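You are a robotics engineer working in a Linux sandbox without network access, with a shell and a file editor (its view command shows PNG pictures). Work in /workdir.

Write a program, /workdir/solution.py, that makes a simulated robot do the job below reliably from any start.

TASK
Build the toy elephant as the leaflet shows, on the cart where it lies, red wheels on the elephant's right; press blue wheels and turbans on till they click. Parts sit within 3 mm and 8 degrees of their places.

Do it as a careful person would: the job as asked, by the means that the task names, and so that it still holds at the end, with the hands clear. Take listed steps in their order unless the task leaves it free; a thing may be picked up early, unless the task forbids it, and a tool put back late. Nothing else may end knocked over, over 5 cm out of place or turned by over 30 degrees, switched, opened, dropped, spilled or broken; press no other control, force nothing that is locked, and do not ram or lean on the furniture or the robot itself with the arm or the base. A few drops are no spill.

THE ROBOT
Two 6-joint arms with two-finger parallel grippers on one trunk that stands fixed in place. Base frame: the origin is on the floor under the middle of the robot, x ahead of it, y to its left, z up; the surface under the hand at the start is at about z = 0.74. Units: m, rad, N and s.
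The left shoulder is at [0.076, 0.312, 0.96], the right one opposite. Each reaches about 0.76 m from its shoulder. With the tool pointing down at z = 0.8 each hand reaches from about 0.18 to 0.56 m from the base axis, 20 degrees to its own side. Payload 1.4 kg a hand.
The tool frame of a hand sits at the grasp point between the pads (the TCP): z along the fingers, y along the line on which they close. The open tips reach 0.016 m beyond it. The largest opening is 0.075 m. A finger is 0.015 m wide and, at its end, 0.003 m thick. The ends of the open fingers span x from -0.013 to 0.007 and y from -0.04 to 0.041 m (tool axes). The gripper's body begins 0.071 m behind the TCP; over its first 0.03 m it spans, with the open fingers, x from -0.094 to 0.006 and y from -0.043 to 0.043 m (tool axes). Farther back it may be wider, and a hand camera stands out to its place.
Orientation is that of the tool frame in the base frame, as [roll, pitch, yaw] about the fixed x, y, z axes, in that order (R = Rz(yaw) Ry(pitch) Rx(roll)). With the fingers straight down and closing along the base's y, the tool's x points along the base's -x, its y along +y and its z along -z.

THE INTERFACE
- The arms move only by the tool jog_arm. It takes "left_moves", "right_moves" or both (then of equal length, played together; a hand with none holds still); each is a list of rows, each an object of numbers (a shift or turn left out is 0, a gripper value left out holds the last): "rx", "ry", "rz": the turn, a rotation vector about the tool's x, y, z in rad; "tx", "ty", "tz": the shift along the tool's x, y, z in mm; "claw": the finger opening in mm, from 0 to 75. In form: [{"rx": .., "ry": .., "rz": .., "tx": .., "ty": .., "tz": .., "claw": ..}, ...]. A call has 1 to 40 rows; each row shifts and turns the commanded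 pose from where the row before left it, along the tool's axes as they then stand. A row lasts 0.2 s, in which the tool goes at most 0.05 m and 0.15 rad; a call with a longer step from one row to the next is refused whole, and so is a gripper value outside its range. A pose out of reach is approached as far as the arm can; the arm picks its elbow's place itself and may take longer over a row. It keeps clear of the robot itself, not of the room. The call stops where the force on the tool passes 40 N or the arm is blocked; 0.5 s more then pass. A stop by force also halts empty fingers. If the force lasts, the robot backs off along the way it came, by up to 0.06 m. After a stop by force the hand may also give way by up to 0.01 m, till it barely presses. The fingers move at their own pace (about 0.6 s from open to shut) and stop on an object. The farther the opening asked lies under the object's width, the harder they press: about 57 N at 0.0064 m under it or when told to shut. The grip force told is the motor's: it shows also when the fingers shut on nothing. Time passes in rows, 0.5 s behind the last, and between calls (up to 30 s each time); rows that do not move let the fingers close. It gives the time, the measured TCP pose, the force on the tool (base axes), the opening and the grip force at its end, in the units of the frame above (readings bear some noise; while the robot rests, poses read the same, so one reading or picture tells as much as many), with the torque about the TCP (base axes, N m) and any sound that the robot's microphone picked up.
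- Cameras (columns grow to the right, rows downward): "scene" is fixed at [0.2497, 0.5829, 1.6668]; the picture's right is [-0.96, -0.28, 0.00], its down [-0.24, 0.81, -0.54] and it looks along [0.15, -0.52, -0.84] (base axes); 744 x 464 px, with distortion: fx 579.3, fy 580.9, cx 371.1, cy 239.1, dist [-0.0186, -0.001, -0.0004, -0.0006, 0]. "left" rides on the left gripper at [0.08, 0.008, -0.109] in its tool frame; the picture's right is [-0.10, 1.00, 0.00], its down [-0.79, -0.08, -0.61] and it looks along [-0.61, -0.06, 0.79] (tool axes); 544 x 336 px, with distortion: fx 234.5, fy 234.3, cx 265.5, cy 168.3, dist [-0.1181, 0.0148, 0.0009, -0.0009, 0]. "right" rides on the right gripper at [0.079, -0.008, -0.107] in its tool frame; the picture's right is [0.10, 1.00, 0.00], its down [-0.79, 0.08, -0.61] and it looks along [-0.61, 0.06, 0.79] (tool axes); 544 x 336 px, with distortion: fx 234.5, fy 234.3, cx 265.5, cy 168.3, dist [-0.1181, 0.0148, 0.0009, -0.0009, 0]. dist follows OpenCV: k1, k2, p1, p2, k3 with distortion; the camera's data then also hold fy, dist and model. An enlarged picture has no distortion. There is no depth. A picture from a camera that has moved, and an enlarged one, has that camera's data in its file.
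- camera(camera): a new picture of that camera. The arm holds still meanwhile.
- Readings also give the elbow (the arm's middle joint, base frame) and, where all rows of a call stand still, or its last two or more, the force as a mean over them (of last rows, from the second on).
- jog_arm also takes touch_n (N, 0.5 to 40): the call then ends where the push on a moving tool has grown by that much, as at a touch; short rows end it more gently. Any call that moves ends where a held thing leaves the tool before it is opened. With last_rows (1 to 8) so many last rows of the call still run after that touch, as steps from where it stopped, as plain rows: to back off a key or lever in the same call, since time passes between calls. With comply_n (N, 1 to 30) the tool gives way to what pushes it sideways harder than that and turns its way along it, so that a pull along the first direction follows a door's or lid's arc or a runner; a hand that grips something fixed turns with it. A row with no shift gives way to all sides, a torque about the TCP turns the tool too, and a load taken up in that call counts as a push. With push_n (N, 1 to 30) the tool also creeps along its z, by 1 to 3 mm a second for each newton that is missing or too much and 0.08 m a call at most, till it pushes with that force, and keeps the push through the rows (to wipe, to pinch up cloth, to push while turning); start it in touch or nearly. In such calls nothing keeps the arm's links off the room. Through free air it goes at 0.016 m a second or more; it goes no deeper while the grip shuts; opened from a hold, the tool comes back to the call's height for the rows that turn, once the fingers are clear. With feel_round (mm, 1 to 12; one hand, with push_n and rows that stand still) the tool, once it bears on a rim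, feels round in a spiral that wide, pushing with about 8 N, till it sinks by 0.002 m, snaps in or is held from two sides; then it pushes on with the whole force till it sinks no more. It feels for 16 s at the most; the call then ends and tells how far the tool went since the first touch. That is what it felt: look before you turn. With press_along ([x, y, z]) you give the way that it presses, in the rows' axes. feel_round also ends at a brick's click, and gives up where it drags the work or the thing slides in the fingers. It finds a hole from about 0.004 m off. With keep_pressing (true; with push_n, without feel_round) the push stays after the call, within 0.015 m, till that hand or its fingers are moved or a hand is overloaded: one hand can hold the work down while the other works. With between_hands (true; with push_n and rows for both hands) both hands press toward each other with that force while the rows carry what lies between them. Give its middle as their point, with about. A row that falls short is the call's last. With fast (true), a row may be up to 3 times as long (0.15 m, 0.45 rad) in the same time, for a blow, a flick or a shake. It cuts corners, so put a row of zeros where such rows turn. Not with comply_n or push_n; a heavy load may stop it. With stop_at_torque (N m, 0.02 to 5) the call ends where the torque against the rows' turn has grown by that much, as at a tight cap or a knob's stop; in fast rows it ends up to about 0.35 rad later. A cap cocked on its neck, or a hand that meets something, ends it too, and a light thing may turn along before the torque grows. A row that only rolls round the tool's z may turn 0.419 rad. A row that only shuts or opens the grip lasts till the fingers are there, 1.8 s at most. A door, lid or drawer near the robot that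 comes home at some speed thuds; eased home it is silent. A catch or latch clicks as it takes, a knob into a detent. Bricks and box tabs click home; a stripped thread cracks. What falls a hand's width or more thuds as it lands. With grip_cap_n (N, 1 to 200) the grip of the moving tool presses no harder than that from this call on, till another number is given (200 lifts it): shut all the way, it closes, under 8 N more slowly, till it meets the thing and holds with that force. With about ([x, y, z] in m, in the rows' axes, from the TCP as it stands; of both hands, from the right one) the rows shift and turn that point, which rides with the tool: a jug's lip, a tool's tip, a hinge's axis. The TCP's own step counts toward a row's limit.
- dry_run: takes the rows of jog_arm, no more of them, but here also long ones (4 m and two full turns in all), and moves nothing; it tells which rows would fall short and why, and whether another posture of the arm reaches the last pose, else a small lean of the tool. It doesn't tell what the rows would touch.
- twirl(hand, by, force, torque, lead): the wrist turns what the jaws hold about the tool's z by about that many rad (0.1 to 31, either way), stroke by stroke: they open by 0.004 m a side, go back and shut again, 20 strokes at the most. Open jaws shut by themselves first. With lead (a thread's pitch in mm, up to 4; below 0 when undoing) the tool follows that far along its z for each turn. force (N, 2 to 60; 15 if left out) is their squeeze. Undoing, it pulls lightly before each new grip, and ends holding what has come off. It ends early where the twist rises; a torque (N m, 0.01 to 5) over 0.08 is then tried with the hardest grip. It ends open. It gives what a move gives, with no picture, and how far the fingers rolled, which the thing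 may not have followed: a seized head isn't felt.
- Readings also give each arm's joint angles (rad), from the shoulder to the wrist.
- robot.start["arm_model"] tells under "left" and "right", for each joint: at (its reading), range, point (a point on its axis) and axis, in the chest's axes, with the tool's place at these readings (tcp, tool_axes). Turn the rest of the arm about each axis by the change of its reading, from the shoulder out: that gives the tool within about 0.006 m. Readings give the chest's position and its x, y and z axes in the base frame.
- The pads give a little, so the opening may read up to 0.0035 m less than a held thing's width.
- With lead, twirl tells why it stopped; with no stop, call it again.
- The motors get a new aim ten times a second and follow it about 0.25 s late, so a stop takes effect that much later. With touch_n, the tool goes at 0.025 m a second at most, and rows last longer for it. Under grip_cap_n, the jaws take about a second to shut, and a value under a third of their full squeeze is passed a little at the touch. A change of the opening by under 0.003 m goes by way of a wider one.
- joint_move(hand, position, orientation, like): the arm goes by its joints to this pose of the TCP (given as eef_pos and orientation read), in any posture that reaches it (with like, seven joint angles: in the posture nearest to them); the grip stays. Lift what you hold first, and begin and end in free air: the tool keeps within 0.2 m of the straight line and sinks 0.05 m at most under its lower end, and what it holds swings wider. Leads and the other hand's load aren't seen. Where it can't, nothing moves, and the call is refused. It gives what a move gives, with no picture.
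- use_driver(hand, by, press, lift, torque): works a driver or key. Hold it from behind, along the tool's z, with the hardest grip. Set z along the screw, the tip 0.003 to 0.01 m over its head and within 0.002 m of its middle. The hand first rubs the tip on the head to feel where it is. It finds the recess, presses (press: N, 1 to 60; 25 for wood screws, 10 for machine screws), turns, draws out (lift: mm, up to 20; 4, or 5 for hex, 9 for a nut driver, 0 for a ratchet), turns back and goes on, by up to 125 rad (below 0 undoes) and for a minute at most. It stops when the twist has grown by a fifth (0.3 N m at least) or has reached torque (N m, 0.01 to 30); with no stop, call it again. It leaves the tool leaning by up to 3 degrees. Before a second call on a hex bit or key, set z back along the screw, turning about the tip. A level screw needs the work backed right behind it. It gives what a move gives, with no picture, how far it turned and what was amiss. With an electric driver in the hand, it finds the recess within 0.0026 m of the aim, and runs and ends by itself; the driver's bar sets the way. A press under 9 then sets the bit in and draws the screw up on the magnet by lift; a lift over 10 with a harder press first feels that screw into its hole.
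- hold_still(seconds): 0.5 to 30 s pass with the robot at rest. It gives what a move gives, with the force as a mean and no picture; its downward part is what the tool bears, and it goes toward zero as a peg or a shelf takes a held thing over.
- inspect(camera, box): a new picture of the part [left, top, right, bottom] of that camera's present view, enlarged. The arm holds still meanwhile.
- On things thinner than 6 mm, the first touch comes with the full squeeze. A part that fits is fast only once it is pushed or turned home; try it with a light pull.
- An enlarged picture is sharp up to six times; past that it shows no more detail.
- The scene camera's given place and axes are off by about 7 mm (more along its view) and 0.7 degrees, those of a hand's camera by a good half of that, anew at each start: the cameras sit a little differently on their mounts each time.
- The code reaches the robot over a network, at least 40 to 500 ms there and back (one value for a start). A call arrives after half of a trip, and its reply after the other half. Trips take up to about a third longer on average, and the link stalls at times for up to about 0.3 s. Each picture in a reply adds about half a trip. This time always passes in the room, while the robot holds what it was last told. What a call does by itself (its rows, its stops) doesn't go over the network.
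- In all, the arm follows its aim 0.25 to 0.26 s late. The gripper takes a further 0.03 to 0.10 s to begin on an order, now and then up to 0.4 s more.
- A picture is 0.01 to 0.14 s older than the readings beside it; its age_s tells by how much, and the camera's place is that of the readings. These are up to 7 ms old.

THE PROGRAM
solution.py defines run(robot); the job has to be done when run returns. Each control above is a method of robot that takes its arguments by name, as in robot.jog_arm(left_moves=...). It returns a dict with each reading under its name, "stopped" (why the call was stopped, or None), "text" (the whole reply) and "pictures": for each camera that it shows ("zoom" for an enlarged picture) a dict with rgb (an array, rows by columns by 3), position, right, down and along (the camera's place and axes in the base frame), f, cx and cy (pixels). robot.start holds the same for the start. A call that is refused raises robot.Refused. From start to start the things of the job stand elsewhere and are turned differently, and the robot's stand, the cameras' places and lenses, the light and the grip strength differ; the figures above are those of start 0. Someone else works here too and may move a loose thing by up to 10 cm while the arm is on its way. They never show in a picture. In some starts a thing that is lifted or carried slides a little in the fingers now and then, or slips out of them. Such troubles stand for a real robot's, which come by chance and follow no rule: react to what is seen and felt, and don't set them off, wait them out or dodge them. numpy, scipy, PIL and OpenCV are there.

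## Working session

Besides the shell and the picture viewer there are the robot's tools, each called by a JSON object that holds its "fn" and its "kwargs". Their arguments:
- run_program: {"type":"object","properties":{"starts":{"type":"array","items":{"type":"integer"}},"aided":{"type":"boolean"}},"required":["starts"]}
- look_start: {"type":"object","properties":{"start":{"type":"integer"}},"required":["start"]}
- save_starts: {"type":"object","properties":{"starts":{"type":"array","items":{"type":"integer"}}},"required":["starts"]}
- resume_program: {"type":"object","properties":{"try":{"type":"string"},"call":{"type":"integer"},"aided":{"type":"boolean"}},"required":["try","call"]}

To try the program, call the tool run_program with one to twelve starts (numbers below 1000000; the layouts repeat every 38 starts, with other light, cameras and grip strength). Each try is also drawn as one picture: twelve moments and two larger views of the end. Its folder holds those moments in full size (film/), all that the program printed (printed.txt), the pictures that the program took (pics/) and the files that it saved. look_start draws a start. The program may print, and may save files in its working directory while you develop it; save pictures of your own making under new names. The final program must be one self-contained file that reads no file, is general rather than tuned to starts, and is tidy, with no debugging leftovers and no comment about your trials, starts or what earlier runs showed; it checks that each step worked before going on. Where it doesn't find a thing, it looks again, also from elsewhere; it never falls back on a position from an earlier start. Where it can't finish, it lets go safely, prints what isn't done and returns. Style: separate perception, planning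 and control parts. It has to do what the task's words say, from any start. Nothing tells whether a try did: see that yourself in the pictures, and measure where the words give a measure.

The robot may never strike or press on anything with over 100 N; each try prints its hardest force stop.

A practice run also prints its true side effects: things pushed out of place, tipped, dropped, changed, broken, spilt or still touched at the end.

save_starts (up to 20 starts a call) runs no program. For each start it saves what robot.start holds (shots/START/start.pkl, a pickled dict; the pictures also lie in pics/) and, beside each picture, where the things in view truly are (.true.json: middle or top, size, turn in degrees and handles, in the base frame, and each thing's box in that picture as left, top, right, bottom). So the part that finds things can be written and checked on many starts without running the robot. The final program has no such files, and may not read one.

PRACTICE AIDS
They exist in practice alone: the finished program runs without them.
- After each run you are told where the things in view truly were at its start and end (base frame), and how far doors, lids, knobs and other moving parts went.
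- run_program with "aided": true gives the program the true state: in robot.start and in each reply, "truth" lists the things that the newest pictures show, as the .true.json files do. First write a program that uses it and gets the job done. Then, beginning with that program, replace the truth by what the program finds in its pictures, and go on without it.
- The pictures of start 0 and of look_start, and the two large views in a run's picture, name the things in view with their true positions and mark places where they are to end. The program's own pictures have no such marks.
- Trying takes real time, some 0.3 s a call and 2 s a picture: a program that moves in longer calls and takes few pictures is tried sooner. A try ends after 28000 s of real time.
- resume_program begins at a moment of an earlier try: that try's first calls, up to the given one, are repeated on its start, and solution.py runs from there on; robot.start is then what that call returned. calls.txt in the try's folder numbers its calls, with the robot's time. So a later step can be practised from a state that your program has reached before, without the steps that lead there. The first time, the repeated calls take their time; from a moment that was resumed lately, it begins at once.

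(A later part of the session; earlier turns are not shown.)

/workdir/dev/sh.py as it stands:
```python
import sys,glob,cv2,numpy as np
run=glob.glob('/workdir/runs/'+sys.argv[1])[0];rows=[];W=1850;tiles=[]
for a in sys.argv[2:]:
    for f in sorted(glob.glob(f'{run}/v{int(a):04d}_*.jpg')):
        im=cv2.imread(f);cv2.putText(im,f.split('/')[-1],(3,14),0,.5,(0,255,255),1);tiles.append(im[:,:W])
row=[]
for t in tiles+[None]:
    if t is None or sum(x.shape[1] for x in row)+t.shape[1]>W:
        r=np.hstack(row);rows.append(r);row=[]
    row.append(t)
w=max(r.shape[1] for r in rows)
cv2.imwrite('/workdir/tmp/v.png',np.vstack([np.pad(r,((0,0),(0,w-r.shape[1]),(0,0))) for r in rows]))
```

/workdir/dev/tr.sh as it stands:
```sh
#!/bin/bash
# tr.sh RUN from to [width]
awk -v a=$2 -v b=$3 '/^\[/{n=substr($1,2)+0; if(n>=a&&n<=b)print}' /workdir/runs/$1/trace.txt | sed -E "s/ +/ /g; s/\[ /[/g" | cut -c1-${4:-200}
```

{"fn": "run_program", "kwargs": {"starts": [43,47,51,57,3,6,7,11,12,14,15,18], "aided": true}}

```text
start 43: the program ran to its end; ended at 1479 s after 1029 calls; force stops 0; side effects: none; picture: runs/026_start43/film.png
truly, at the start (base frame, m): red wheel with axle middle [0.318, 0.23, 0.768], turned -69.0 degrees; red wheel with axle middle [0.398, 0.23, 0.768], turned -69.0 degrees; wooden elephant middle [0.528, 0.266, 0.791], turned -7.0 degrees; elephant ears middle [0.533, -0.157, 0.77], turned -90.0 degrees; red saddle middle [0.235, 0.416, 0.76], turned 54.0 degrees; yellow seat middle [0.33, 0.365, 0.751], turned 4.0 degrees; toy parasol middle [0.577, -0.286, 0.776], turned 70.0 degrees; blue rider middle [0.579, -0.069, 0.764], turned -154.0 degrees; green guard middle [0.363, -0.228, 0.762], turned -144.0 degrees; blue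 rider middle [0.476, -0.164, 0.764], turned 13.0 degrees; green guard middle [0.247, -0.307, 0.762], turned 100.0 degrees; blue wheel middle [0.318, -0.12, 0.768], turned 180.0 degrees; blue wheel middle [0.398, -0.12, 0.768], turned 180.0 degrees; orange turban middle [0.506, -0.013, 0.748], turned -134.0 degrees; orange turban middle [0.313, -0.233, 0.748], turned 13.0 degrees; pine toy cart middle [0.433, 0.03, 0.776], turned 180.0 degrees
truly, at the end (base frame, m): red wheel with axle middle [0.512, 0.03, 0.767], turned 0.0 degrees; red wheel with axle middle [0.352, 0.028, 0.767], turned 1.0 degrees; wooden elephant middle [0.411, 0.03, 0.839], turned -179.0 degrees; elephant ears middle [0.382, 0.03, 0.866], turned -89.0 degrees; red saddle middle [0.437, 0.03, 0.862], turned 1.0 degrees; yellow seat middle [0.436, 0.031, 0.893], turned 1.0 degrees; toy parasol middle [0.435, 0.031, 0.943], turned 50.0 degrees; blue rider middle [0.413, 0.031, 0.916], turned -139.0 degrees; green guard middle [0.546, 0.031, 0.805], turned -155.0 degrees; blue rider middle [0.459, 0.031, 0.916], turned -91.0 degrees; green guard middle [0.32, 0.029, 0.805], turned 161.0 degrees; blue wheel middle [0.353, -0.01, 0.767], turned 1.0 degrees; blue wheel middle [0.513, -0.008, 0.767], turned 180.0 degrees; orange turban middle [0.459, 0.031, 0.942], turned 166.0 degrees; orange turban middle [0.413, 0.031, 0.942], turned -17.0 degrees; pine toy cart middle [0.432, 0.03, 0.776], turned -179.0 degrees
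[95] ## Setback at the rear axle: the hand doesn't get to its pose
[684] ## Setback at the parasol: stopped in row 14 (right hand): the held thing left the tool; the commanded pose is now the measured one
[765] ## Setback at the parasol: it doesn't sit in its place
[1029] ## The elephant is built.

start 47: the program ran to its end; ended at 1161 s after 751 calls; force stops 0; side effects: none; picture: runs/026_start47/film.png
truly, at the start (base frame, m): red wheel with axle middle [0.268, 0.28, 0.768], turned -69.0 degrees; red wheel with axle middle [0.348, 0.28, 0.768], turned -69.0 degrees; wooden elephant middle [0.511, 0.308, 0.791], turned -120.0 degrees; elephant ears middle [0.483, -0.107, 0.77], turned -90.0 degrees; red saddle middle [0.514, 0.158, 0.76], turned 89.0 degrees; yellow seat middle [0.19, 0.35, 0.751], turned 85.0 degrees; toy parasol middle [0.492, -0.272, 0.776], turned 44.0 degrees; blue rider middle [0.411, -0.067, 0.764], turned -173.0 degrees; green guard middle [0.283, 0.017, 0.762], turned -33.0 degrees; blue rider middle [0.539, 0.016, 0.764], turned -72.0 degrees; green guard middle [0.411, -0.279, 0.762], turned -161.0 degrees; blue wheel middle [0.268, -0.07, 0.768], turned 180.0 degrees; blue wheel middle [0.348, -0.07, 0.768], turned 180.0 degrees; orange turban middle [0.396, 0.202, 0.748], turned -102.0 degrees; orange turban middle [0.295, -0.231, 0.748], turned -13.0 degrees; pine toy cart middle [0.383, 0.08, 0.776], turned 180.0 degrees
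truly, at the end (base frame, m): red wheel with axle middle [0.463, 0.078, 0.767], turned 0.0 degrees; red wheel with axle middle [0.303, 0.079, 0.767], turned 0.0 degrees; wooden elephant middle [0.361, 0.08, 0.839], turned 179.0 degrees; elephant ears middle [0.333, 0.08, 0.866], turned -91.0 degrees; red saddle middle [0.387, 0.079, 0.862], turned 179.0 degrees; yellow seat middle [0.387, 0.08, 0.893], turned 179.0 degrees; toy parasol middle [0.387, 0.08, 0.943], turned -134.0 degrees; blue rider middle [0.409, 0.08, 0.916], turned 127.0 degrees; green guard middle [0.496, 0.079, 0.805], turned 12.0 degrees; blue rider middle [0.364, 0.08, 0.916], turned -59.0 degrees; green guard middle [0.27, 0.081, 0.805], turned 66.0 degrees; blue wheel middle [0.303, 0.041, 0.767], turned 179.0 degrees; blue wheel middle [0.463, 0.04, 0.767], turned 0.0 degrees; orange turban middle [0.409, 0.08, 0.942], turned -43.0 degrees; orange turban middle [0.364, 0.08, 0.942], turned 62.0 degrees; pine toy cart middle [0.383, 0.08, 0.776], turned 180.0 degrees
[153] ## Setback at the front blue wheel: stopped in row 22 (left hand): the held thing left the tool; the commanded pose is now the measured one
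[751] ## The elephant is built.

start 51: the program ran to its end; ended at 1463 s after 881 calls; force stops 0; side effects: none; picture: runs/026_start51/film.png
truly, at the start (base frame, m): red wheel with axle middle [0.368, 0.28, 0.768], turned -69.0 degrees; red wheel with axle middle [0.448, 0.28, 0.768], turned -69.0 degrees; wooden elephant middle [0.573, 0.242, 0.791], turned -57.0 degrees; elephant ears middle [0.583, -0.107, 0.77], turned -90.0 degrees; red saddle middle [0.616, 0.419, 0.76], turned -18.0 degrees; yellow seat middle [0.348, 0.412, 0.751], turned -129.0 degrees; toy parasol middle [0.431, -0.116, 0.776], turned 101.0 degrees; blue rider middle [0.28, -0.165, 0.764], turned -29.0 degrees; green guard middle [0.285, -0.01, 0.762], turned 47.0 degrees; blue rider middle [0.388, -0.215, 0.764], turned -20.0 degrees; green guard middle [0.513, -0.171, 0.762], turned -176.0 degrees; blue wheel middle [0.368, -0.07, 0.768], turned 180.0 degrees; blue wheel middle [0.448, -0.07, 0.768], turned 180.0 degrees; orange turban middle [0.593, -0.252, 0.748], turned 117.0 degrees; orange turban middle [0.271, -0.086, 0.748], turned 33.0 degrees; gilt spire middle [0.323, -0.48, 0.76], turned -90.0 degrees
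truly, at the end (base frame, m): red wheel with axle middle [0.562, 0.08, 0.767], turned 0.0 degrees; red wheel with axle middle [0.403, 0.078, 0.767], turned 1.0 degrees; wooden elephant middle [0.461, 0.08, 0.839], turned -180.0 degrees; elephant ears middle [0.432, 0.08, 0.866], turned -90.0 degrees; red saddle middle [0.487, 0.079, 0.862], turned 0.0 degrees; yellow seat middle [0.487, 0.079, 0.893], turned -180.0 degrees; toy parasol middle [0.487, 0.079, 0.943], turned 161.0 degrees; blue rider middle [0.465, 0.079, 0.916], turned 15.0 degrees; green guard middle [0.595, 0.08, 0.805], turned 76.0 degrees; blue rider middle [0.51, 0.079, 0.916], turned -7.0 degrees; green guard middle [0.37, 0.079, 0.805], turned -145.0 degrees; blue wheel middle [0.403, 0.04, 0.767], turned -180.0 degrees; blue wheel middle [0.563, 0.042, 0.767], turned 0.0 degrees; orange turban middle [0.51, 0.079, 0.942], turned -169.0 degrees; orange turban middle [0.465, 0.079, 0.942], turned 64.0 degrees; pine toy cart middle [0.482, 0.08, 0.776], turned -180.0 degrees
[354] ## Setback at the ears: the ears isn't where it was
[881] ## The elephant is built.

start 57: the program ran to its end; ended at 1044 s after 744 calls; force stops 0; side effects: none; picture: runs/026_start57/film.png
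truly, at the start (base frame, m): red wheel with axle middle [0.318, 0.28, 0.768], turned -69.0 degrees; red wheel with axle middle [0.398, 0.28, 0.768], turned -69.0 degrees; wooden elephant middle [0.578, 0.238, 0.791], turned -73.0 degrees; elephant ears middle [0.533, -0.107, 0.77], turned -90.0 degrees; red saddle middle [0.232, 0.337, 0.76], turned 75.0 degrees; yellow seat middle [0.496, 0.214, 0.751], turned 71.0 degrees; toy parasol middle [0.511, -0.286, 0.776], turned 42.0 degrees; blue rider middle [0.25, -0.201, 0.764], turned 161.0 degrees; green guard middle [0.65, -0.203, 0.762], turned 43.0 degrees; blue rider middle [0.57, -0.096, 0.764], turned -47.0 degrees; green guard middle [0.38, -0.178, 0.762], turned -49.0 degrees; blue wheel middle [0.318, -0.07, 0.768], turned 180.0 degrees; blue wheel middle [0.398, -0.07, 0.768], turned 180.0 degrees; orange turban middle [0.254, -0.266, 0.748], turned 12.0 degrees; orange turban middle [0.366, 0.015, 0.748], turned -93.0 degrees; gilt spire middle [0.273, -0.48, 0.76], turned -90.0 degrees
truly, at the end (base frame, m): red wheel with axle middle [0.513, 0.078, 0.767], turned -1.0 degrees; red wheel with axle middle [0.353, 0.079, 0.767], turned 179.0 degrees; wooden elephant middle [0.412, 0.079, 0.839], turned 180.0 degrees; elephant ears middle [0.384, 0.079, 0.866], turned -90.0 degrees; red saddle middle [0.39, 0.183, 0.76], turned 0.0 degrees; yellow seat middle [0.389, 0.394, 0.751], turned 180.0 degrees; toy parasol middle [0.511, -0.286, 0.776], turned 42.0 degrees; green guard middle [0.65, -0.203, 0.762], turned 43.0 degrees; blue rider middle [0.57, -0.096, 0.764], turned -47.0 degrees; blue wheel middle [0.352, 0.041, 0.767], turned -1.0 degrees; gilt spire middle [0.273, -0.48, 0.76], turned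 -90.0 degrees; green altar block middle [0.283, -0.62, 0.753], turned -86.0 degrees; green roof tier middle [0.348, -0.519, 0.748], turned -84.0 degrees; orange roof tier middle [0.348, -0.443, 0.748], turned -89.0 degrees; red roof tier middle [0.348, -0.355, 0.748], turned -94.0 degrees; bell middle [0.463, 0.555, 0.757], turned -90.0 degrees
[553] ## Setback at the saddle: the hand doesn't get to its pose
[612] ## Setback at the saddle: the hand doesn't get to its pose
[668] ## Setback at the saddle: the hand doesn't get to its pose
[725] ## Setback at the saddle: the hand doesn't get to its pose
[744] ## Stopped, since the hand doesn't get to its pose. Not done: saddle, seat, rear rider, front rider, rear turban, front turban, parasol, rear guard, front guard.

start 3: the program ran to its end; ended at 1351 s after 811 calls; force stops 0; side effects: none; picture: runs/026_start3/film.png
truly, at the start (base frame, m): red wheel with axle middle [0.318, 0.28, 0.768], turned -69.0 degrees; red wheel with axle middle [0.398, 0.28, 0.768], turned -69.0 degrees; wooden elephant middle [0.579, 0.307, 0.791], turned 36.0 degrees; elephant ears middle [0.533, -0.107, 0.77], turned -90.0 degrees; red saddle middle [0.321, 0.153, 0.76], turned 172.0 degrees; yellow seat middle [0.238, 0.128, 0.751], turned -126.0 degrees; toy parasol middle [0.263, -0.341, 0.776], turned 24.0 degrees; blue rider middle [0.339, -0.239, 0.764], turned -98.0 degrees; green guard middle [0.598, -0.015, 0.762], turned -172.0 degrees; blue rider middle [0.261, -0.059, 0.764], turned 69.0 degrees; green guard middle [0.446, -0.234, 0.762], turned 52.0 degrees; blue wheel middle [0.318, -0.07, 0.768], turned 180.0 degrees; blue wheel middle [0.398, -0.07, 0.768], turned 180.0 degrees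; orange turban middle [0.275, -0.206, 0.748], turned 147.0 degrees; orange turban middle [0.471, -0.282, 0.748], turned -34.0 degrees; pine toy cart middle [0.433, 0.08, 0.776], turned 180.0 degrees
truly, at the end (base frame, m): red wheel with axle middle [0.353, 0.078, 0.767], turned 1.0 degrees; red wheel with axle middle [0.513, 0.079, 0.767], turned 0.0 degrees; wooden elephant middle [0.411, 0.079, 0.839], turned 180.0 degrees; elephant ears middle [0.383, 0.08, 0.866], turned -90.0 degrees; red saddle middle [0.436, 0.08, 0.862], turned 180.0 degrees; yellow seat middle [0.436, 0.079, 0.893], turned 0.0 degrees; toy parasol middle [0.436, 0.079, 0.943], turned -179.0 degrees; blue rider middle [0.413, 0.079, 0.916], turned 23.0 degrees; green guard middle [0.32, 0.08, 0.805], turned 129.0 degrees; blue rider middle [0.459, 0.079, 0.916], turned 114.0 degrees; green guard middle [0.546, 0.08, 0.805], turned 174.0 degrees; blue wheel middle [0.513, 0.041, 0.767], turned 0.0 degrees; blue wheel middle [0.353, 0.04, 0.767], turned 0.0 degrees; orange turban middle [0.459, 0.079, 0.942], turned -109.0 degrees; orange turban middle [0.413, 0.079, 0.942], turned 101.0 degrees; pine toy cart middle [0.433, 0.079, 0.776], turned 180.0 degrees
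[648] ## Setback at the parasol: the hand doesn't get to its pose
[811] ## The elephant is built.

start 6: the program ran to its end; ended at 1184 s after 854 calls; force stops 0; side effects: none; picture: runs/026_start6/film.png
truly, at the start (base frame, m): red wheel with axle middle [0.318, 0.28, 0.768], turned -69.0 degrees; red wheel with axle middle [0.398, 0.28, 0.768], turned -69.0 degrees; wooden elephant middle [0.535, 0.392, 0.791], turned -144.0 degrees; elephant ears middle [0.533, -0.107, 0.77], turned -90.0 degrees; red saddle middle [0.493, 0.25, 0.76], turned -99.0 degrees; yellow seat middle [0.599, 0.24, 0.751], turned 151.0 degrees; toy parasol middle [0.483, -0.233, 0.776], turned -96.0 degrees; blue rider middle [0.342, -0.176, 0.764], turned -49.0 degrees; green guard middle [0.473, -0.141, 0.762], turned 59.0 degrees; blue rider middle [0.636, 0.103, 0.764], turned 159.0 degrees; green guard middle [0.379, -0.277, 0.762], turned 124.0 degrees; blue wheel middle [0.318, -0.07, 0.768], turned -180.0 degrees; blue wheel middle [0.398, -0.07, 0.768], turned -180.0 degrees; orange turban middle [0.614, -0.117, 0.748], turned 115.0 degrees; orange turban middle [0.468, -0.063, 0.748], turned 170.0 degrees; gilt spire middle [0.273, -0.48, 0.76], turned -90.0 degrees
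truly, at the end (base frame, m): red wheel with axle middle [0.352, 0.079, 0.767], turned 0.0 degrees; red wheel with axle middle [0.512, 0.078, 0.767], turned -168.0 degrees; wooden elephant middle [0.411, 0.08, 0.839], turned 180.0 degrees; elephant ears middle [0.383, 0.08, 0.866], turned -90.0 degrees; red saddle middle [0.437, 0.08, 0.862], turned 0.0 degrees; yellow seat middle [0.437, 0.079, 0.893], turned 180.0 degrees; toy parasol middle [0.437, 0.079, 0.943], turned -12.0 degrees; blue rider middle [0.415, 0.079, 0.916], turned -4.0 degrees; green guard middle [0.545, 0.078, 0.805], turned 28.0 degrees; blue rider middle [0.459, 0.079, 0.916], turned 144.0 degrees; green guard middle [0.32, 0.081, 0.805], turned 92.0 degrees; blue wheel middle [0.352, 0.041, 0.767], turned 179.0 degrees; blue wheel middle [0.512, 0.04, 0.767], turned 179.0 degrees; orange turban middle [0.459, 0.079, 0.942], turned 92.0 degrees; orange turban middle [0.415, 0.079, 0.942], turned -148.0 degrees; pine toy cart middle [0.432, 0.08, 0.776], turned 179.0 degrees
[544] ## Setback at the front turban: the turban isn't where it was
[762] ## Setback at the front guard: the front guard doesn't go home
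[854] ## The elephant is built.

start 7: the program ran to its end; ended at 1247 s after 723 calls; force stops 0; side effects: none; picture: runs/026_start7/film.png
truly, at the start (base frame, m): red wheel with axle middle [0.368, 0.18, 0.768], turned -69.0 degrees; red wheel with axle middle [0.448, 0.18, 0.768], turned -69.0 degrees; wooden elephant middle [0.663, 0.221, 0.791], turned 6.0 degrees; elephant ears middle [0.583, -0.207, 0.77], turned -90.0 degrees; red saddle middle [0.342, 0.068, 0.76], turned -123.0 degrees; yellow seat middle [0.321, 0.287, 0.751], turned 16.0 degrees; toy parasol middle [0.342, -0.312, 0.776], turned 20.0 degrees; blue rider middle [0.29, -0.078, 0.764], turned -37.0 degrees; green guard middle [0.537, -0.153, 0.762], turned 175.0 degrees; blue rider middle [0.506, -0.275, 0.764], turned -139.0 degrees; green guard middle [0.533, -0.215, 0.762], turned 159.0 degrees; blue wheel middle [0.368, -0.17, 0.768], turned 180.0 degrees; blue wheel middle [0.448, -0.17, 0.768], turned 180.0 degrees; orange turban middle [0.56, -0.09, 0.748], turned 121.0 degrees; orange turban middle [0.342, -0.388, 0.748], turned 2.0 degrees; pine toy cart middle [0.483, -0.02, 0.776], turned 180.0 degrees
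truly, at the end (base frame, m): red wheel with axle middle [0.403, -0.021, 0.767], turned 1.0 degrees; red wheel with axle middle [0.563, -0.021, 0.767], turned 0.0 degrees; wooden elephant middle [0.462, -0.021, 0.839], turned 180.0 degrees; elephant ears middle [0.433, -0.021, 0.866], turned -90.0 degrees; red saddle middle [0.488, -0.021, 0.862], turned 180.0 degrees; yellow seat middle [0.488, -0.02, 0.893], turned 0.0 degrees; toy parasol middle [0.488, -0.021, 0.943], turned 179.0 degrees; blue rider middle [0.51, -0.02, 0.916], turned -138.0 degrees; green guard middle [0.369, -0.021, 0.805], turned 52.0 degrees; blue rider middle [0.465, -0.021, 0.916], turned -93.0 degrees; green guard middle [0.596, -0.02, 0.805], turned -82.0 degrees; blue wheel middle [0.403, -0.059, 0.767], turned -180.0 degrees; orange turban middle [0.51, -0.02, 0.942], turned 92.0 degrees; orange turban middle [0.465, -0.021, 0.942], turned 137.0 degrees; gilt spire middle [0.323, -0.58, 0.76], turned -90.0 degrees; red parcel middle [0.373, 0.565, 0.757], turned -93.0 degrees
[723] ## The elephant is built.

start 11: the program ran to its end; ended at 1160 s after 814 calls; force stops 0; side effects: none; picture: runs/026_start11/film.png
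truly, at the start (base frame, m): red wheel with axle middle [0.318, 0.28, 0.768], turned -69.0 degrees; red wheel with axle middle [0.398, 0.28, 0.768], turned -69.0 degrees; wooden elephant middle [0.587, 0.361, 0.791], turned 167.0 degrees; elephant ears middle [0.533, -0.107, 0.77], turned -90.0 degrees; red saddle middle [0.465, 0.348, 0.76], turned -86.0 degrees; yellow seat middle [0.264, 0.167, 0.751], turned -87.0 degrees; toy parasol middle [0.344, -0.184, 0.776], turned 180.0 degrees; blue rider middle [0.369, 0.006, 0.764], turned 0.0 degrees; green guard middle [0.392, -0.277, 0.762], turned -56.0 degrees; blue rider middle [0.624, -0.14, 0.764], turned -155.0 degrees; green guard middle [0.486, -0.007, 0.762], turned 6.0 degrees; blue wheel middle [0.318, -0.07, 0.768], turned 180.0 degrees; blue wheel middle [0.398, -0.07, 0.768], turned 180.0 degrees; orange turban middle [0.656, -0.237, 0.748], turned -49.0 degrees; orange turban middle [0.237, -0.2, 0.748], turned -177.0 degrees; gilt spire middle [0.273, -0.48, 0.76], turned -90.0 degrees
truly, at the end (base frame, m): red wheel with axle middle [0.353, 0.079, 0.767], turned 180.0 degrees; red wheel with axle middle [0.513, 0.079, 0.767], turned 0.0 degrees; wooden elephant middle [0.412, 0.08, 0.839], turned -180.0 degrees; elephant ears middle [0.383, 0.08, 0.866], turned -90.0 degrees; red saddle middle [0.438, 0.08, 0.862], turned 0.0 degrees; yellow seat middle [0.437, 0.08, 0.893], turned 0.0 degrees; toy parasol middle [0.437, 0.08, 0.943], turned 53.0 degrees; blue rider middle [0.46, 0.079, 0.916], turned -179.0 degrees; green guard middle [0.32, 0.08, 0.805], turned 5.0 degrees; blue rider middle [0.414, 0.081, 0.916], turned -122.0 degrees; green guard middle [0.546, 0.08, 0.805], turned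 96.0 degrees; blue wheel middle [0.512, 0.041, 0.767], turned 179.0 degrees; blue wheel middle [0.353, 0.041, 0.767], turned 0.0 degrees; orange turban middle [0.414, 0.081, 0.942], turned -65.0 degrees; orange turban middle [0.46, 0.079, 0.942], turned -85.0 degrees; pine toy cart middle [0.433, 0.08, 0.776], turned 180.0 degrees
[814] ## The elephant is built.

start 12: the program ran to its end; ended at 1382 s after 853 calls; force stops 0; side effects: none; picture: runs/026_start12/film.png
truly, at the start (base frame, m): red wheel with axle middle [0.318, 0.23, 0.768], turned -69.0 degrees; red wheel with axle middle [0.398, 0.23, 0.768], turned -69.0 degrees; wooden elephant middle [0.545, 0.261, 0.791], turned 175.0 degrees; elephant ears middle [0.533, -0.157, 0.77], turned -90.0 degrees; red saddle middle [0.523, 0.111, 0.76], turned -91.0 degrees; yellow seat middle [0.24, 0.097, 0.751], turned 132.0 degrees; toy parasol middle [0.48, -0.058, 0.776], turned 94.0 degrees; blue rider middle [0.414, -0.266, 0.764], turned 145.0 degrees; green guard middle [0.494, -0.216, 0.762], turned 132.0 degrees; blue rider middle [0.24, -0.083, 0.764], turned -120.0 degrees; green guard middle [0.365, -0.203, 0.762], turned 127.0 degrees; blue wheel middle [0.318, -0.12, 0.768], turned 180.0 degrees; blue wheel middle [0.398, -0.12, 0.768], turned 180.0 degrees; orange turban middle [0.239, -0.004, 0.748], turned -157.0 degrees; orange turban middle [0.592, -0.084, 0.748], turned -92.0 degrees; pine toy cart middle [0.433, 0.03, 0.776], turned 180.0 degrees
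truly, at the end (base frame, m): red wheel with axle middle [0.353, 0.03, 0.767], turned 179.0 degrees; red wheel with axle middle [0.513, 0.028, 0.767], turned -1.0 degrees; wooden elephant middle [0.411, 0.03, 0.839], turned 179.0 degrees; elephant ears middle [0.383, 0.03, 0.866], turned -91.0 degrees; red saddle middle [0.436, 0.029, 0.862], turned 180.0 degrees; yellow seat middle [0.436, 0.029, 0.893], turned 0.0 degrees; toy parasol middle [0.436, 0.029, 0.943], turned -162.0 degrees; blue rider middle [0.414, 0.03, 0.916], turned 143.0 degrees; green guard middle [0.32, 0.031, 0.805], turned -166.0 degrees; blue rider middle [0.459, 0.029, 0.916], turned 109.0 degrees; green guard middle [0.546, 0.029, 0.805], turned 126.0 degrees; blue wheel middle [0.512, -0.01, 0.767], turned 179.0 degrees; blue wheel middle [0.352, -0.008, 0.767], turned -1.0 degrees; orange turban middle [0.459, 0.029, 0.942], turned 146.0 degrees; orange turban middle [0.414, 0.03, 0.942], turned -94.0 degrees; gilt spire middle [0.273, -0.53, 0.76], turned -90.0 degrees
[853] ## The elephant is built.

start 14: the program ran to its end; ended at 737 s after 475 calls; force stops 0; side effects: none; picture: runs/026_start14/film.png
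truly, at the start (base frame, m): red wheel with axle middle [0.418, 0.28, 0.768], turned -69.0 degrees; red wheel with axle middle [0.498, 0.28, 0.768], turned -69.0 degrees; wooden elephant middle [0.633, 0.398, 0.791], turned 147.0 degrees; elephant ears middle [0.633, -0.107, 0.77], turned -90.0 degrees; red saddle middle [0.329, 0.147, 0.76], turned -90.0 degrees; yellow seat middle [0.342, 0.318, 0.751], turned -109.0 degrees; toy parasol middle [0.621, -0.257, 0.775], turned -160.0 degrees; blue rider middle [0.396, 0.173, 0.764], turned -152.0 degrees; green guard middle [0.345, 0.0, 0.762], turned -143.0 degrees; blue rider middle [0.357, -0.138, 0.764], turned 132.0 degrees; green guard middle [0.593, 0.019, 0.762], turned 160.0 degrees; blue wheel middle [0.418, -0.07, 0.768], turned 180.0 degrees; blue wheel middle [0.498, -0.07, 0.768], turned 180.0 degrees; orange turban middle [0.509, -0.149, 0.748], turned -116.0 degrees; orange turban middle [0.367, -0.278, 0.748], turned -50.0 degrees; jar middle [0.463, 0.555, 0.756], turned -90.0 degrees
truly, at the end (base frame, m): red wheel with axle middle [0.452, 0.079, 0.767], turned 0.0 degrees; red wheel with axle middle [0.612, 0.078, 0.767], turned 0.0 degrees; red saddle middle [0.329, 0.147, 0.76], turned -90.0 degrees; yellow seat middle [0.342, 0.318, 0.751], turned -109.0 degrees; toy parasol middle [0.46, -0.215, 0.775], turned -104.0 degrees; blue rider middle [0.396, 0.173, 0.764], turned -152.0 degrees; green guard middle [0.345, 0.0, 0.762], turned -143.0 degrees; blue rider middle [0.357, -0.138, 0.764], turned 132.0 degrees; orange turban middle [0.367, -0.278, 0.748], turned -50.0 degrees; gilt spire middle [0.373, -0.48, 0.76], turned -90.0 degrees; green altar block middle [0.383, -0.62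, 0.753], turned -86.0 degrees; green roof tier middle [0.448, -0.519, 0.748], turned -84.0 degrees; orange roof tier middle [0.448, -0.443, 0.748], turned -89.0 degrees; red parcel middle [0.423, 0.665, 0.757], turned -93.0 degrees; red roof tier middle [0.448, -0.355, 0.748], turned -94.0 degrees; purple parcel middle [0.518, 0.661, 0.757], turned -90.0 degrees
[393] ## Setback at the ears: the ears is stuck
[411] ## Setback at the ears: the ears isn't where it was
[438] ## Setback at the ears: the ears isn't where it was
[474] ## Setback at the ears: no way to do it was found
[475] ## Stopped, since no way to do it was found. Not done: ears, saddle, seat, rear rider, front rider, rear turban, front turban, parasol, rear guard, front guard.

start 15: the program ran to its end; ended at 1445 s after 870 calls; force stops 0; side effects: none; picture: runs/026_start15/film.png
truly, at the start (base frame, m): red wheel with axle middle [0.318, 0.38, 0.768], turned -69.0 degrees; red wheel with axle middle [0.398, 0.38, 0.768], turned -69.0 degrees; wooden elephant middle [0.552, 0.377, 0.791], turned -107.0 degrees; elephant ears middle [0.533, -0.007, 0.77], turned -90.0 degrees; red saddle middle [0.566, 0.525, 0.76], turned -19.0 degrees; yellow seat middle [0.244, 0.445, 0.751], turned 80.0 degrees; toy parasol middle [0.266, -0.117, 0.776], turned 37.0 degrees; blue rider middle [0.631, -0.095, 0.764], turned -106.0 degrees; green guard middle [0.474, 0.04, 0.762], turned 63.0 degrees; blue rider middle [0.344, 0.114, 0.764], turned 138.0 degrees; green guard middle [0.388, -0.119, 0.762], turned -44.0 degrees; blue wheel middle [0.318, 0.03, 0.768], turned 180.0 degrees; blue wheel middle [0.398, 0.03, 0.768], turned 180.0 degrees; orange turban middle [0.456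, -0.022, 0.748], turned -16.0 degrees; orange turban middle [0.366, -0.068, 0.748], turned -14.0 degrees; gilt spire middle [0.273, -0.38, 0.76], turned -90.0 degrees
truly, at the end (base frame, m): red wheel with axle middle [0.354, 0.178, 0.767], turned 0.0 degrees; red wheel with axle middle [0.513, 0.179, 0.767], turned 0.0 degrees; wooden elephant middle [0.412, 0.18, 0.839], turned -180.0 degrees; elephant ears middle [0.383, 0.179, 0.866], turned -90.0 degrees; red saddle middle [0.438, 0.179, 0.862], turned 0.0 degrees; yellow seat middle [0.437, 0.18, 0.893], turned 0.0 degrees; toy parasol middle [0.437, 0.18, 0.943], turned -179.0 degrees; blue rider middle [0.459, 0.18, 0.916], turned 60.0 degrees; green guard middle [0.547, 0.179, 0.805], turned 20.0 degrees; blue rider middle [0.415, 0.18, 0.916], turned -72.0 degrees; green guard middle [0.321, 0.179, 0.805], turned -15.0 degrees; blue wheel middle [0.354, 0.14, 0.767], turned 1.0 degrees; blue wheel middle [0.513, 0.141, 0.767], turned 0.0 degrees; orange turban middle [0.459, 0.18, 0.942], turned -2.0 degrees; orange turban middle [0.415, 0.18, 0.942], turned 83.0 degrees; pine toy cart middle [0.433, 0.18, 0.776], turned -180.0 degrees
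[597] ## Setback at the rear turban: the turban isn't where it was
[870] ## The elephant is built.

start 18: the program ran to its end; ended at 1085 s after 843 calls; force stops 0; side effects: none; picture: runs/026_start18/film.png
truly, at the start (base frame, m): red wheel with axle middle [0.318, 0.18, 0.768], turned -69.0 degrees; red wheel with axle middle [0.398, 0.18, 0.768], turned -69.0 degrees; wooden elephant middle [0.642, 0.224, 0.791], turned -29.0 degrees; elephant ears middle [0.533, -0.207, 0.77], turned -90.0 degrees; red saddle middle [0.244, 0.298, 0.76], turned 105.0 degrees; yellow seat middle [0.345, 0.073, 0.751], turned -8.0 degrees; toy parasol middle [0.292, -0.24, 0.776], turned -123.0 degrees; blue rider middle [0.227, -0.085, 0.764], turned 48.0 degrees; green guard middle [0.268, -0.072, 0.762], turned 84.0 degrees; blue rider middle [0.343, -0.392, 0.764], turned 113.0 degrees; green guard middle [0.466, -0.387, 0.762], turned 74.0 degrees; blue wheel middle [0.318, -0.17, 0.768], turned 180.0 degrees; blue wheel middle [0.398, -0.17, 0.768], turned 180.0 degrees; orange turban middle [0.356, -0.102, 0.748], turned 103.0 degrees; orange turban middle [0.697, -0.335, 0.748], turned -156.0 degrees; pine toy cart middle [0.433, -0.02, 0.776], turned 180.0 degrees
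truly, at the end (base frame, m): red wheel with axle middle [0.513, -0.022, 0.767], turned 0.0 degrees; red wheel with axle middle [0.352, -0.021, 0.767], turned 0.0 degrees; wooden elephant middle [0.411, -0.021, 0.839], turned 180.0 degrees; elephant ears middle [0.383, -0.021, 0.866], turned -91.0 degrees; red saddle middle [0.437, -0.021, 0.862], turned 180.0 degrees; yellow seat middle [0.437, -0.021, 0.893], turned 1.0 degrees; toy parasol middle [0.437, -0.021, 0.943], turned -136.0 degrees; blue rider middle [0.415, -0.021, 0.916], turned 34.0 degrees; green guard middle [0.319, -0.02, 0.805], turned -67.0 degrees; green guard middle [0.546, -0.021, 0.805], turned -108.0 degrees; blue wheel middle [0.512, -0.06, 0.767], turned 179.0 degrees; blue wheel middle [0.353, -0.059, 0.767], turned 0.0 degrees; orange turban middle [0.415, -0.021, 0.942], turned 149.0 degrees; pine toy cart middle [0.432, -0.021, 0.776], turned 180.0 degrees; red parcel middle [0.323, 0.565, 0.757], turned -93.0 degrees; jar middle [0.363, 0.455, 0.756], turned -90.0 degrees
[422] ## Setback at the saddle: the saddle isn't where it was
[843] ## The elephant is built.
```

```bash
cd /workdir; rm -rf runs/022_*; cat tmp/r1.txt | cut -c1-220; dev/tr.sh 026_start57 395 615 200 | grep -v 'inspect\|follow -> \(axle\|elephant\|ears\)'
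```

```text
100 [433. 180.] 62s clear-sad:l0.0(0,0)> ele:l3.6(30,30)> par:r6.0(-1,-1)>
101 [433.  80.] 57s clear-sad:l0.3(10,10)>
102 [383. 130.] 81s clear-tur:l2.7(0,0)>[8s] par:r6.0(-1,-1)>
103 [433.  80.] 128s clear-ele:l0.0(0,0)>[9s] clear-sad:l0.2(20,20)> par:r7.2(19,19)>
104 [533.  80.] 90s par:r6.3(15,11)>
105 [433.  30.] 97s clear-sad:l0.2(20,20)> par:r6.0(11,11)>
106 [383. 180.] 161s clear-sea:l0.4(0,0)> clear-tur:l3.6(0,0)>[10s] par:r5.9(-1,-1)>[5s]
107 [433.  80.] 124s clear-sea:l0.4(0,0)> clear-tur:l3.0(0,0)>[12s] par:r6.3(15,9)>
108 [433.  80.] 117s clear-sea:l0.7(0,0)> clear-tur:l3.7(30,30)>[9s] par:r6.0(12,1)>
109 [433.  80.] 115s clear-gua:l1.7(0,0)> clear-rid:r2.0(40,40)>[16s]
110 [433.  80.] 80s clear-ele:l0.0(-0,-0)> clear-par:l0.2(15,11)>
111 [383.  80.] 77s
112 [433.  80.] 86s clear-sea:l2.0(30,30)> clear-tur:r2.6(30,30)> ele:l3.4(30,30)> par:l6.5(-12,-1)>[11s]
113 [433.  30.] 78s clear-gua:l0.0(0,0)>
114 [433.  80.] 85s ele:l3.8(-30,-30)>
115 [433.  30.] 96s clear-gua:l0.0(0,0)>[6s]
116 [533. 130.] 91s rid:r5.0(0,0)> par:r7.2(15,11)>
117 [433.  80.] 72s clear-sea:l1.4(10,10)>[7s]
118 [483. -20.] 99s clear-sea:l0.4(20,20)> clear-tur:l3.9(-20,-20)>[7s] par:r6.9(9,9)>
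119 [383. 130.] 83s clear-sad:l0.0(0,0)>
120 [433.  80.] 101s clear-sea:l0.9(20,20)>
121 [433.  30.] 92s clear-tur:r1.2(0,0)>
122 [533.  80.] 73s
123 [433.  80.] 97s clear-gua:l1.8(-30,-30)>[13s] clear-gua:r0.4(30,30)>
124 [533.  80.] 143s clear-ele:l0.8(40,40)> clear-ele:r0.0(0,0)>[18s] clear-ele:r0.0(-0,0)>[15s] clear-ele:r0.0(-0,0)>[15s] clear-ele:r0.0(-0,0)>[13s] clear-ele:r0.0(-0,0)>[12s] clear-ele:r0.0(-0,0)>[15s] clear-ele:r0.0(
125 [383.  80.] 97s clear-gua:l1.2(-10,-10)>[5s] par:r5.9(-1,-1)>
126 [433.  80.] 66s clear-sad:l0.0(0,0)> clear-sea:l0.4(20,20)> par:r5.9(1,1)>
127 [383. 180.] 64s clear-tur:l1.5(-10,-10)> clear-sea:l0.4(0,0)> clear-gua:l0.1(0,0)>
128 [533.  80.] 57s clear-ele:l3.5(40,40)> par:r7.3(29,29)>
129 [433.  80.] 55s clear-ele:l0.4(30,30)>
[397] settle -> None 53.5 d=52.6 lat[-0.4 -0.2 0. ] F[2. 1.7 0.5]
[400] settle -> None 52.0 d=52.6 lat[-0.5 0.1 -0. ] F[2. 1.7 0.5]
[405] stir -> None 1.0 d=23.5 lat[2.8 -0.2 0. ] F[-0.1 0.4 3.8]
[405] feed -> False 1.0 d=23.5 lat[2.8 -0.2 0. ] F[-0.1 0.4 3.8]
[407] view -> left True [-118. 203.3 152.2]
[412] settle -> None 58.5 d=59.0 lat[1.1 -0.4 0. ] F[2. 1.4 0.4]
[415] settle -> None 53.5 d=54.4 lat[0.5 0.5 -0. ] F[-4.7 -4.4 -1.3]
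[424] settle -> None 52.0 d=52.3 lat[-0.9 0.5 -0. ] F[-2.1 -1.7 -0.4]
[427] stir -> None 2.0 d=31.9 lat[-0.1 -5.2 0. ] F[0.7 0.3 -0.8]
[430] feed -> True 2.0 d=0.2 lat[-0.2 0.3 -0. ] F[0. 0. 1.8]
[430] settle -> None 0.2 d=0.2 lat[-0.2 0.3 -0. ] F[0. 0. 1.8]
[436] ADVANCE saddle t=584 real=964 cpu=93
[437] next_carry saddle None .
[437] next_carry -> <saddle 8.9 to [305.6 399.3 760. ]>
[437] take saddle <left c0.0 z[-0.17, 0.05, -0.98] x[-0.9 0.3 0.2] at[215.1 342.1 767.4] o72>
[437] route -> left [0. 0. 0.] [-9. -9. -12.7]
[444] follow -> saddle True l0.86x149 r0.55x160 s0.53x151 l0.83x149 / l0.84x149 r0.54x160 s0.54x147 l0.82x149 err[-2. 0.8 0.4] sd[0.12, 0.13, 0.07]
[450] follow -> saddle True l0.74x150 s0.57x103 r0.47x111 / l0.74x150 s0.56x108 r0.49x108 / r0.48x112 l0.77x150 s0.53x103 err[-2. 0.8 0.4] sd[0.13, 0.15, 0.07]
[455] follow -> saddle True l0.62x133 s0.47x110 r0.41x125 / l0.62x134 s0.48x109 r0.42x124 / s0.47x106 l0.62x133 r0.41x125 / r0.42x125 l0.61x131 s0.48x110 err[-2.4 1.2 0.5] sd[0.13, 0.19, 0.23] inhand[
[455] bring <saddle 8.9 to [305.6 399.3 760. ]>
[455] route -> left [8.5 8.5 0. ] [-0. -0. -0.]
[459] follow -> saddle True l0.77x131 s0.60x56 / l0.74x134 s0.62x58 err[-1.8 1.1 0. ] sd[0.18, 0.19, 0.31] inhand[-35.6 -0. 0.7][0.986, 0.0, 0.164] w52.8
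[459] set_down <left c0.0 z[-0.15, 0.08, -0.99] x[-0.9 0.5 0.2] at[275.5 416.8 766.5] o72> .
[468] follow -> saddle True l0.88x149 s0.75x126 r0.60x95 / l0.89x149 s0.76x127 r0.58x95 err[-2.5 0.7 0.1] sd[0.12, 0.13, 0.07]
[468] ADVANCE saddle t=621 real=1054 cpu=99
[470] follow -> rider False s0.43x131 / s0.46x131 err[0.3 2.3 -0.5] sd[0.07, 0.08, 0.06]
[473] find -> rider False scene up1.00
[474] view -> left True [19.4 112.4 310. ]
[475] observe -> left 0.80x521 cart[-0.9 1.8 0.5]
[475] find -> rider False left up1.00
[476] view -> left True [20.6 110.2 309.6]
[477] observe -> left 0.70x376 cart[-0.9 1.8 0.5]
[477] find -> rider False left up1.00
[479] view -> left True [-84.5 -71.1 309.5]
[480] observe -> left 0.79x536 cart[-0.9 1.8 0.5]
[480] find -> rider False left up1.00
[481] view -> left True [-57. -100.6 309.9]
[482] observe -> left 0.72x221 cart[-0.9 1.8 0.5]
[482] find -> rider False left up1.00
[484] view -> right True [-111.4 -1.6 309.3]
[485] observe -> right 0.73x718 cart[-0.9 1.8 0.5]
[485] find -> rider False right up1.00
[486] view -> right True [57.2 -97.7 310.2]
[487] observe -> right 0.78x572 cart[-0.9 1.7 0.5]
[488] find -> rider True right [0.3 2.3 -0.3] [570.3 -93.7 763.7] up1.00
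[488] next_carry saddle None .
[488] next_carry -> <saddle 5.0 to [498.9 368. 740.1]>
[488] take saddle <left c0.6 z[0.66, -0.38, -0.65] x[-0.6 0.3 -0.8] at[270.6 420.6 764.8] o72>
[491] follow -> saddle True l0.63x147 l0.64x144 / l0.64x148 l0.64x144 err[-2.6 0.9 0.2] sd[0.25, 0.25, 0.07]
[498] follow -> saddle True l0.78x96 / l0.78x97 err[-3. 0.8 0.2] sd[0.35, 0.4, 0.07]
[502] follow -> saddle True l0.68x79 / l0.73x79 err[-3.3 2.3 0.1] sd[0.46, 0.41, 1.2] inhand[-21.3 -0. 35. ][0.608, -0.0, -0.794] w52.8
[502] bring <saddle 5.0 to [498.9 368. 740.1]>
[505] follow -> saddle True l0.51x84 s0.58x151 / l0.58x85 s0.56x148 err[-2.8 2.3 0.8] sd[0.19, 0.17, 0.25] inhand[-21.9 -0. 33.8][0.633, 0.0, -0.774] w52.8
[505] set_down <left c0.4 z[0.0, 0.61, -0.79] x[0. 0.8 0.6] at[498.9 363.7 780.9] o72> .
[513] follow -> saddle True l0.39x94 s0.57x160 / l0.35x94 s0.58x160 err[-2.6 2.4 -0.2] sd[0.16, 0.15, 0.07]
[513] ADVANCE saddle t=719 real=1195 cpu=110
[514] next_carry saddle None .
[514] next_carry -> <saddle 0.2 to saddle>
[514] take saddle <left c0.1 z[0.34, -0.0, -0.94] x[-0.9 -0. -0.3] at[497. 369.4 776.7] o57>
[514] route -> left [0.1 -11.4 13.9] [-0. -0. -0.]
[521] follow -> saddle True l0.57x160 s0.56x158 r0.67x109 l0.59x160 / l0.57x160 s0.55x158 r0.65x110 l0.58x160 err[-2.6 2.3 -0.2] sd[0.14, 0.13, 0.07]
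[529] follow -> saddle True l0.61x160 s0.56x116 r0.64x67 / l0.60x160 s0.54x116 r0.65x68 err[-2.6 2.2 -0.2] sd[0.14, 0.14, 0.07]
[536] follow -> saddle True l0.53x160 s0.54x134 r0.70x110 / l0.23x124 s0.30x118 r0.12x107 err[-2.5 2.3 0.3] sd[0.15, 0.15, 0.16] inhand[10.6 0. 35.7][-0.341, 0.0, -0.94] w39.2
[536] bring <saddle 0.2 to saddle>
[540] follow -> saddle True l0.50x160 r0.66x108 s0.60x116 / l0.52x160 r0.65x109 s0.60x119 err[-0.6 1.4 -0.1] sd[0.12, 0.14, 0.13] inhand[10.3 -0.1 36.1][-0.338, 0.001, -0.941] w39.2
[540] insert <left c0.1 z[0.34, -0.0, -0.94] x[-0.9 -0. -0.3] at[433.7 81.8 880. ] o57> saddle
[541] view -> right True [40.1 -230.7 152.5]
[544] follow -> saddle True l0.51x160 r0.76x104 s0.62x116 / l0.51x160 r0.77x104 s0.62x117 err[-0.4 2.2 -0.2] sd[0.11, 0.12, 0.12] inhand[10.2 -0.1 36.2][-0.339, 0.001, -0.941] w39.2
[549] settle -> None 43.5 d=47.1 lat[2.4 0.5 0. ] F[0.8 0. 4.5]
[553] ## Setback at the saddle: the hand doesn't get to its pose
[555] put_back left
[558] follow -> saddle True l0.50x160 r0.73x107 s0.60x117 / l0.51x160 r0.71x106 s0.59x119 / l0.28x110 r0.15x122 s0.18x115 err[-1. 1.7 0.2] sd[0.13, 0.15, 0.13] inhand[10.2 -0.1 36.2][-0.339, -0.0, -0.
[558] bring <saddle 0.5 to [387.7 185.6 740.3]>
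[558] route -> left [-8.6 0. 22.4] [-0. -0. -0.]
[562] follow -> saddle True l0.48x160 s0.58x120 / l0.39x119 s0.10x117 err[-1.3 1.9 0.2] sd[0.14, 0.13, 0.17] inhand[10.2 -0. 36.1][-0.34, 0.002, -0.941] w39.2
[562] set_down <left c0.5 z[0.34, 0.0, -0.94] x[-0.9 -0. -0.3] at[385. 185.7 777.9] o57> .
[572] follow -> saddle True l0.59x160 s0.61x143 / l0.59x160 s0.61x142 err[-1.6 1.9 0. ] sd[0.14, 0.13, 0.07]
[572] route -> left [0. 17. 17.] [-0. -0. -0.]
[576] view -> left True [-134.5 -113.4 175.4]
[583] ADVANCE saddle t=810 real=1402 cpu=125
[585] follow -> turban True s0.88x113 / s0.89x109 err[0.5 1. 0.6] sd[0.15, 0.29, 0.11]
[585] next_carry saddle None .
[585] next_carry -> <saddle 0.5 to saddle>
[585] take saddle <left c0.4 z[0.34, 0.0, -0.94] x[-0.9 -0. -0.3] at[384.1 185.8 776.9] o57>
[585] route -> left [0. 0. 0.] [-0. -17. -17.]
[590] follow -> saddle True l0.57x160 s0.60x140 l0.59x160 / l0.59x160 s0.59x140 l0.59x160 err[-1.6 1.9 -0. ] sd[0.12, 0.11, 0.06]
[597] follow -> saddle True l0.56x160 s0.59x110 / l0.56x160 s0.59x109 err[-1.6 2. -0. ] sd[0.13, 0.12, 0.06]
[601] follow -> saddle True l0.48x160 s0.57x118 / l0.32x101 s0.09x115 err[-1.8 2.1 0.5] sd[0.16, 0.15, 0.19] inhand[10.1 -0.1 35. ][-0.337, 0.005, -0.941] w39.2
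[601] bring <saddle 0.5 to saddle>
[604] follow -> saddle True l0.48x160 s0.60x119 / l0.29x90 s0.18x113 err[-0.9 2.2 0.1] sd[0.15, 0.16, 0.18] inhand[10.1 -0.1 35.1][-0.335, 0.006, -0.942] w39.2
[604] insert <left c0.1 z[0.34, 0.0, -0.94] x[-0.9 0. -0.3] at[433.7 81.5 879.4] o57> saddle
[605] view -> right True [42.1 -234. 152.1]
[608] follow -> saddle True l0.50x160 r0.72x106 s0.60x119 / l0.50x160 r0.74x105 s0.60x118 err[-0.6 2.1 0. ] sd[0.12, 0.13, 0.12] inhand[10. -0.2 35.1][-0.336, 0.007, -0.942] w39.2
[608] settle -> None 43.5 d=47.3 lat[-0.7 0.4 -0. ] F[0.6 0. 1.6]
[612] ## Setback at the saddle: the hand doesn't get to its pose
[614] put_back left
```

```bash
cd /workdir && dev/tr.sh 026_start57 0 40 160 | grep 'find\|align'; python dev/sh.py 026_start57 444 521 544
```

```text
[5] find -> parasol False scene up1.00
[9] find -> elephant False scene up1.00
[10] find -> saddle True scene [-1.4 -5.6 -0.2] [230.6 331.4 759.8] up1.00
[10] find -> seat False scene up1.00
[10] find -> rider False scene up1.00
[10] find -> guard False scene up1.00
[10] find -> turban False scene up1.00
[10] align -> True scene [137.5 694.1 1418.4] leaflet [224.6 -27.3 0.4]
[16] find -> parasol False left up-0.63
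[17] find -> elephant True left [-5.9 0.2 0. ] [572.1 238.2 791. ] up1.00
[18] find -> seat True left [-6.9 -0.4 -0.1] [489.1 213.6 750.9] up1.00
[19] find -> rider True left [-9.4 -1. -0.2] [560.6 -97. 763.8] up1.00
[19] find -> rider False left up1.00
[20] find -> guard True left [-10. -1.2 -0.1] [640. -204.2 761.9] up1.00
[20] find -> guard False left up1.00
[21] find -> turban True left [-8. 0.9 0.3] [358. 15.9 748.3] up1.00
[22] find -> turban False left up1.00
[28] find -> parasol False left up-0.63
[28] find -> rider False left up1.00
[28] find -> guard False left up1.00
[31] find -> turban False left up1.00
[32] align -> True left [77.1 6.8 -107.1] leaflet [224.4 -27.4 0.3]
[37] find -> parasol False right up-0.63
[38] find -> rider True right [-1.5 1.1 0.4] [248.5 -199.9 764.4] up1.00
[38] find -> guard False right up1.00
[39] find -> turban True right [-2.2 1.1 0.8] [251.8 -264.9 748.8] up1.00
```

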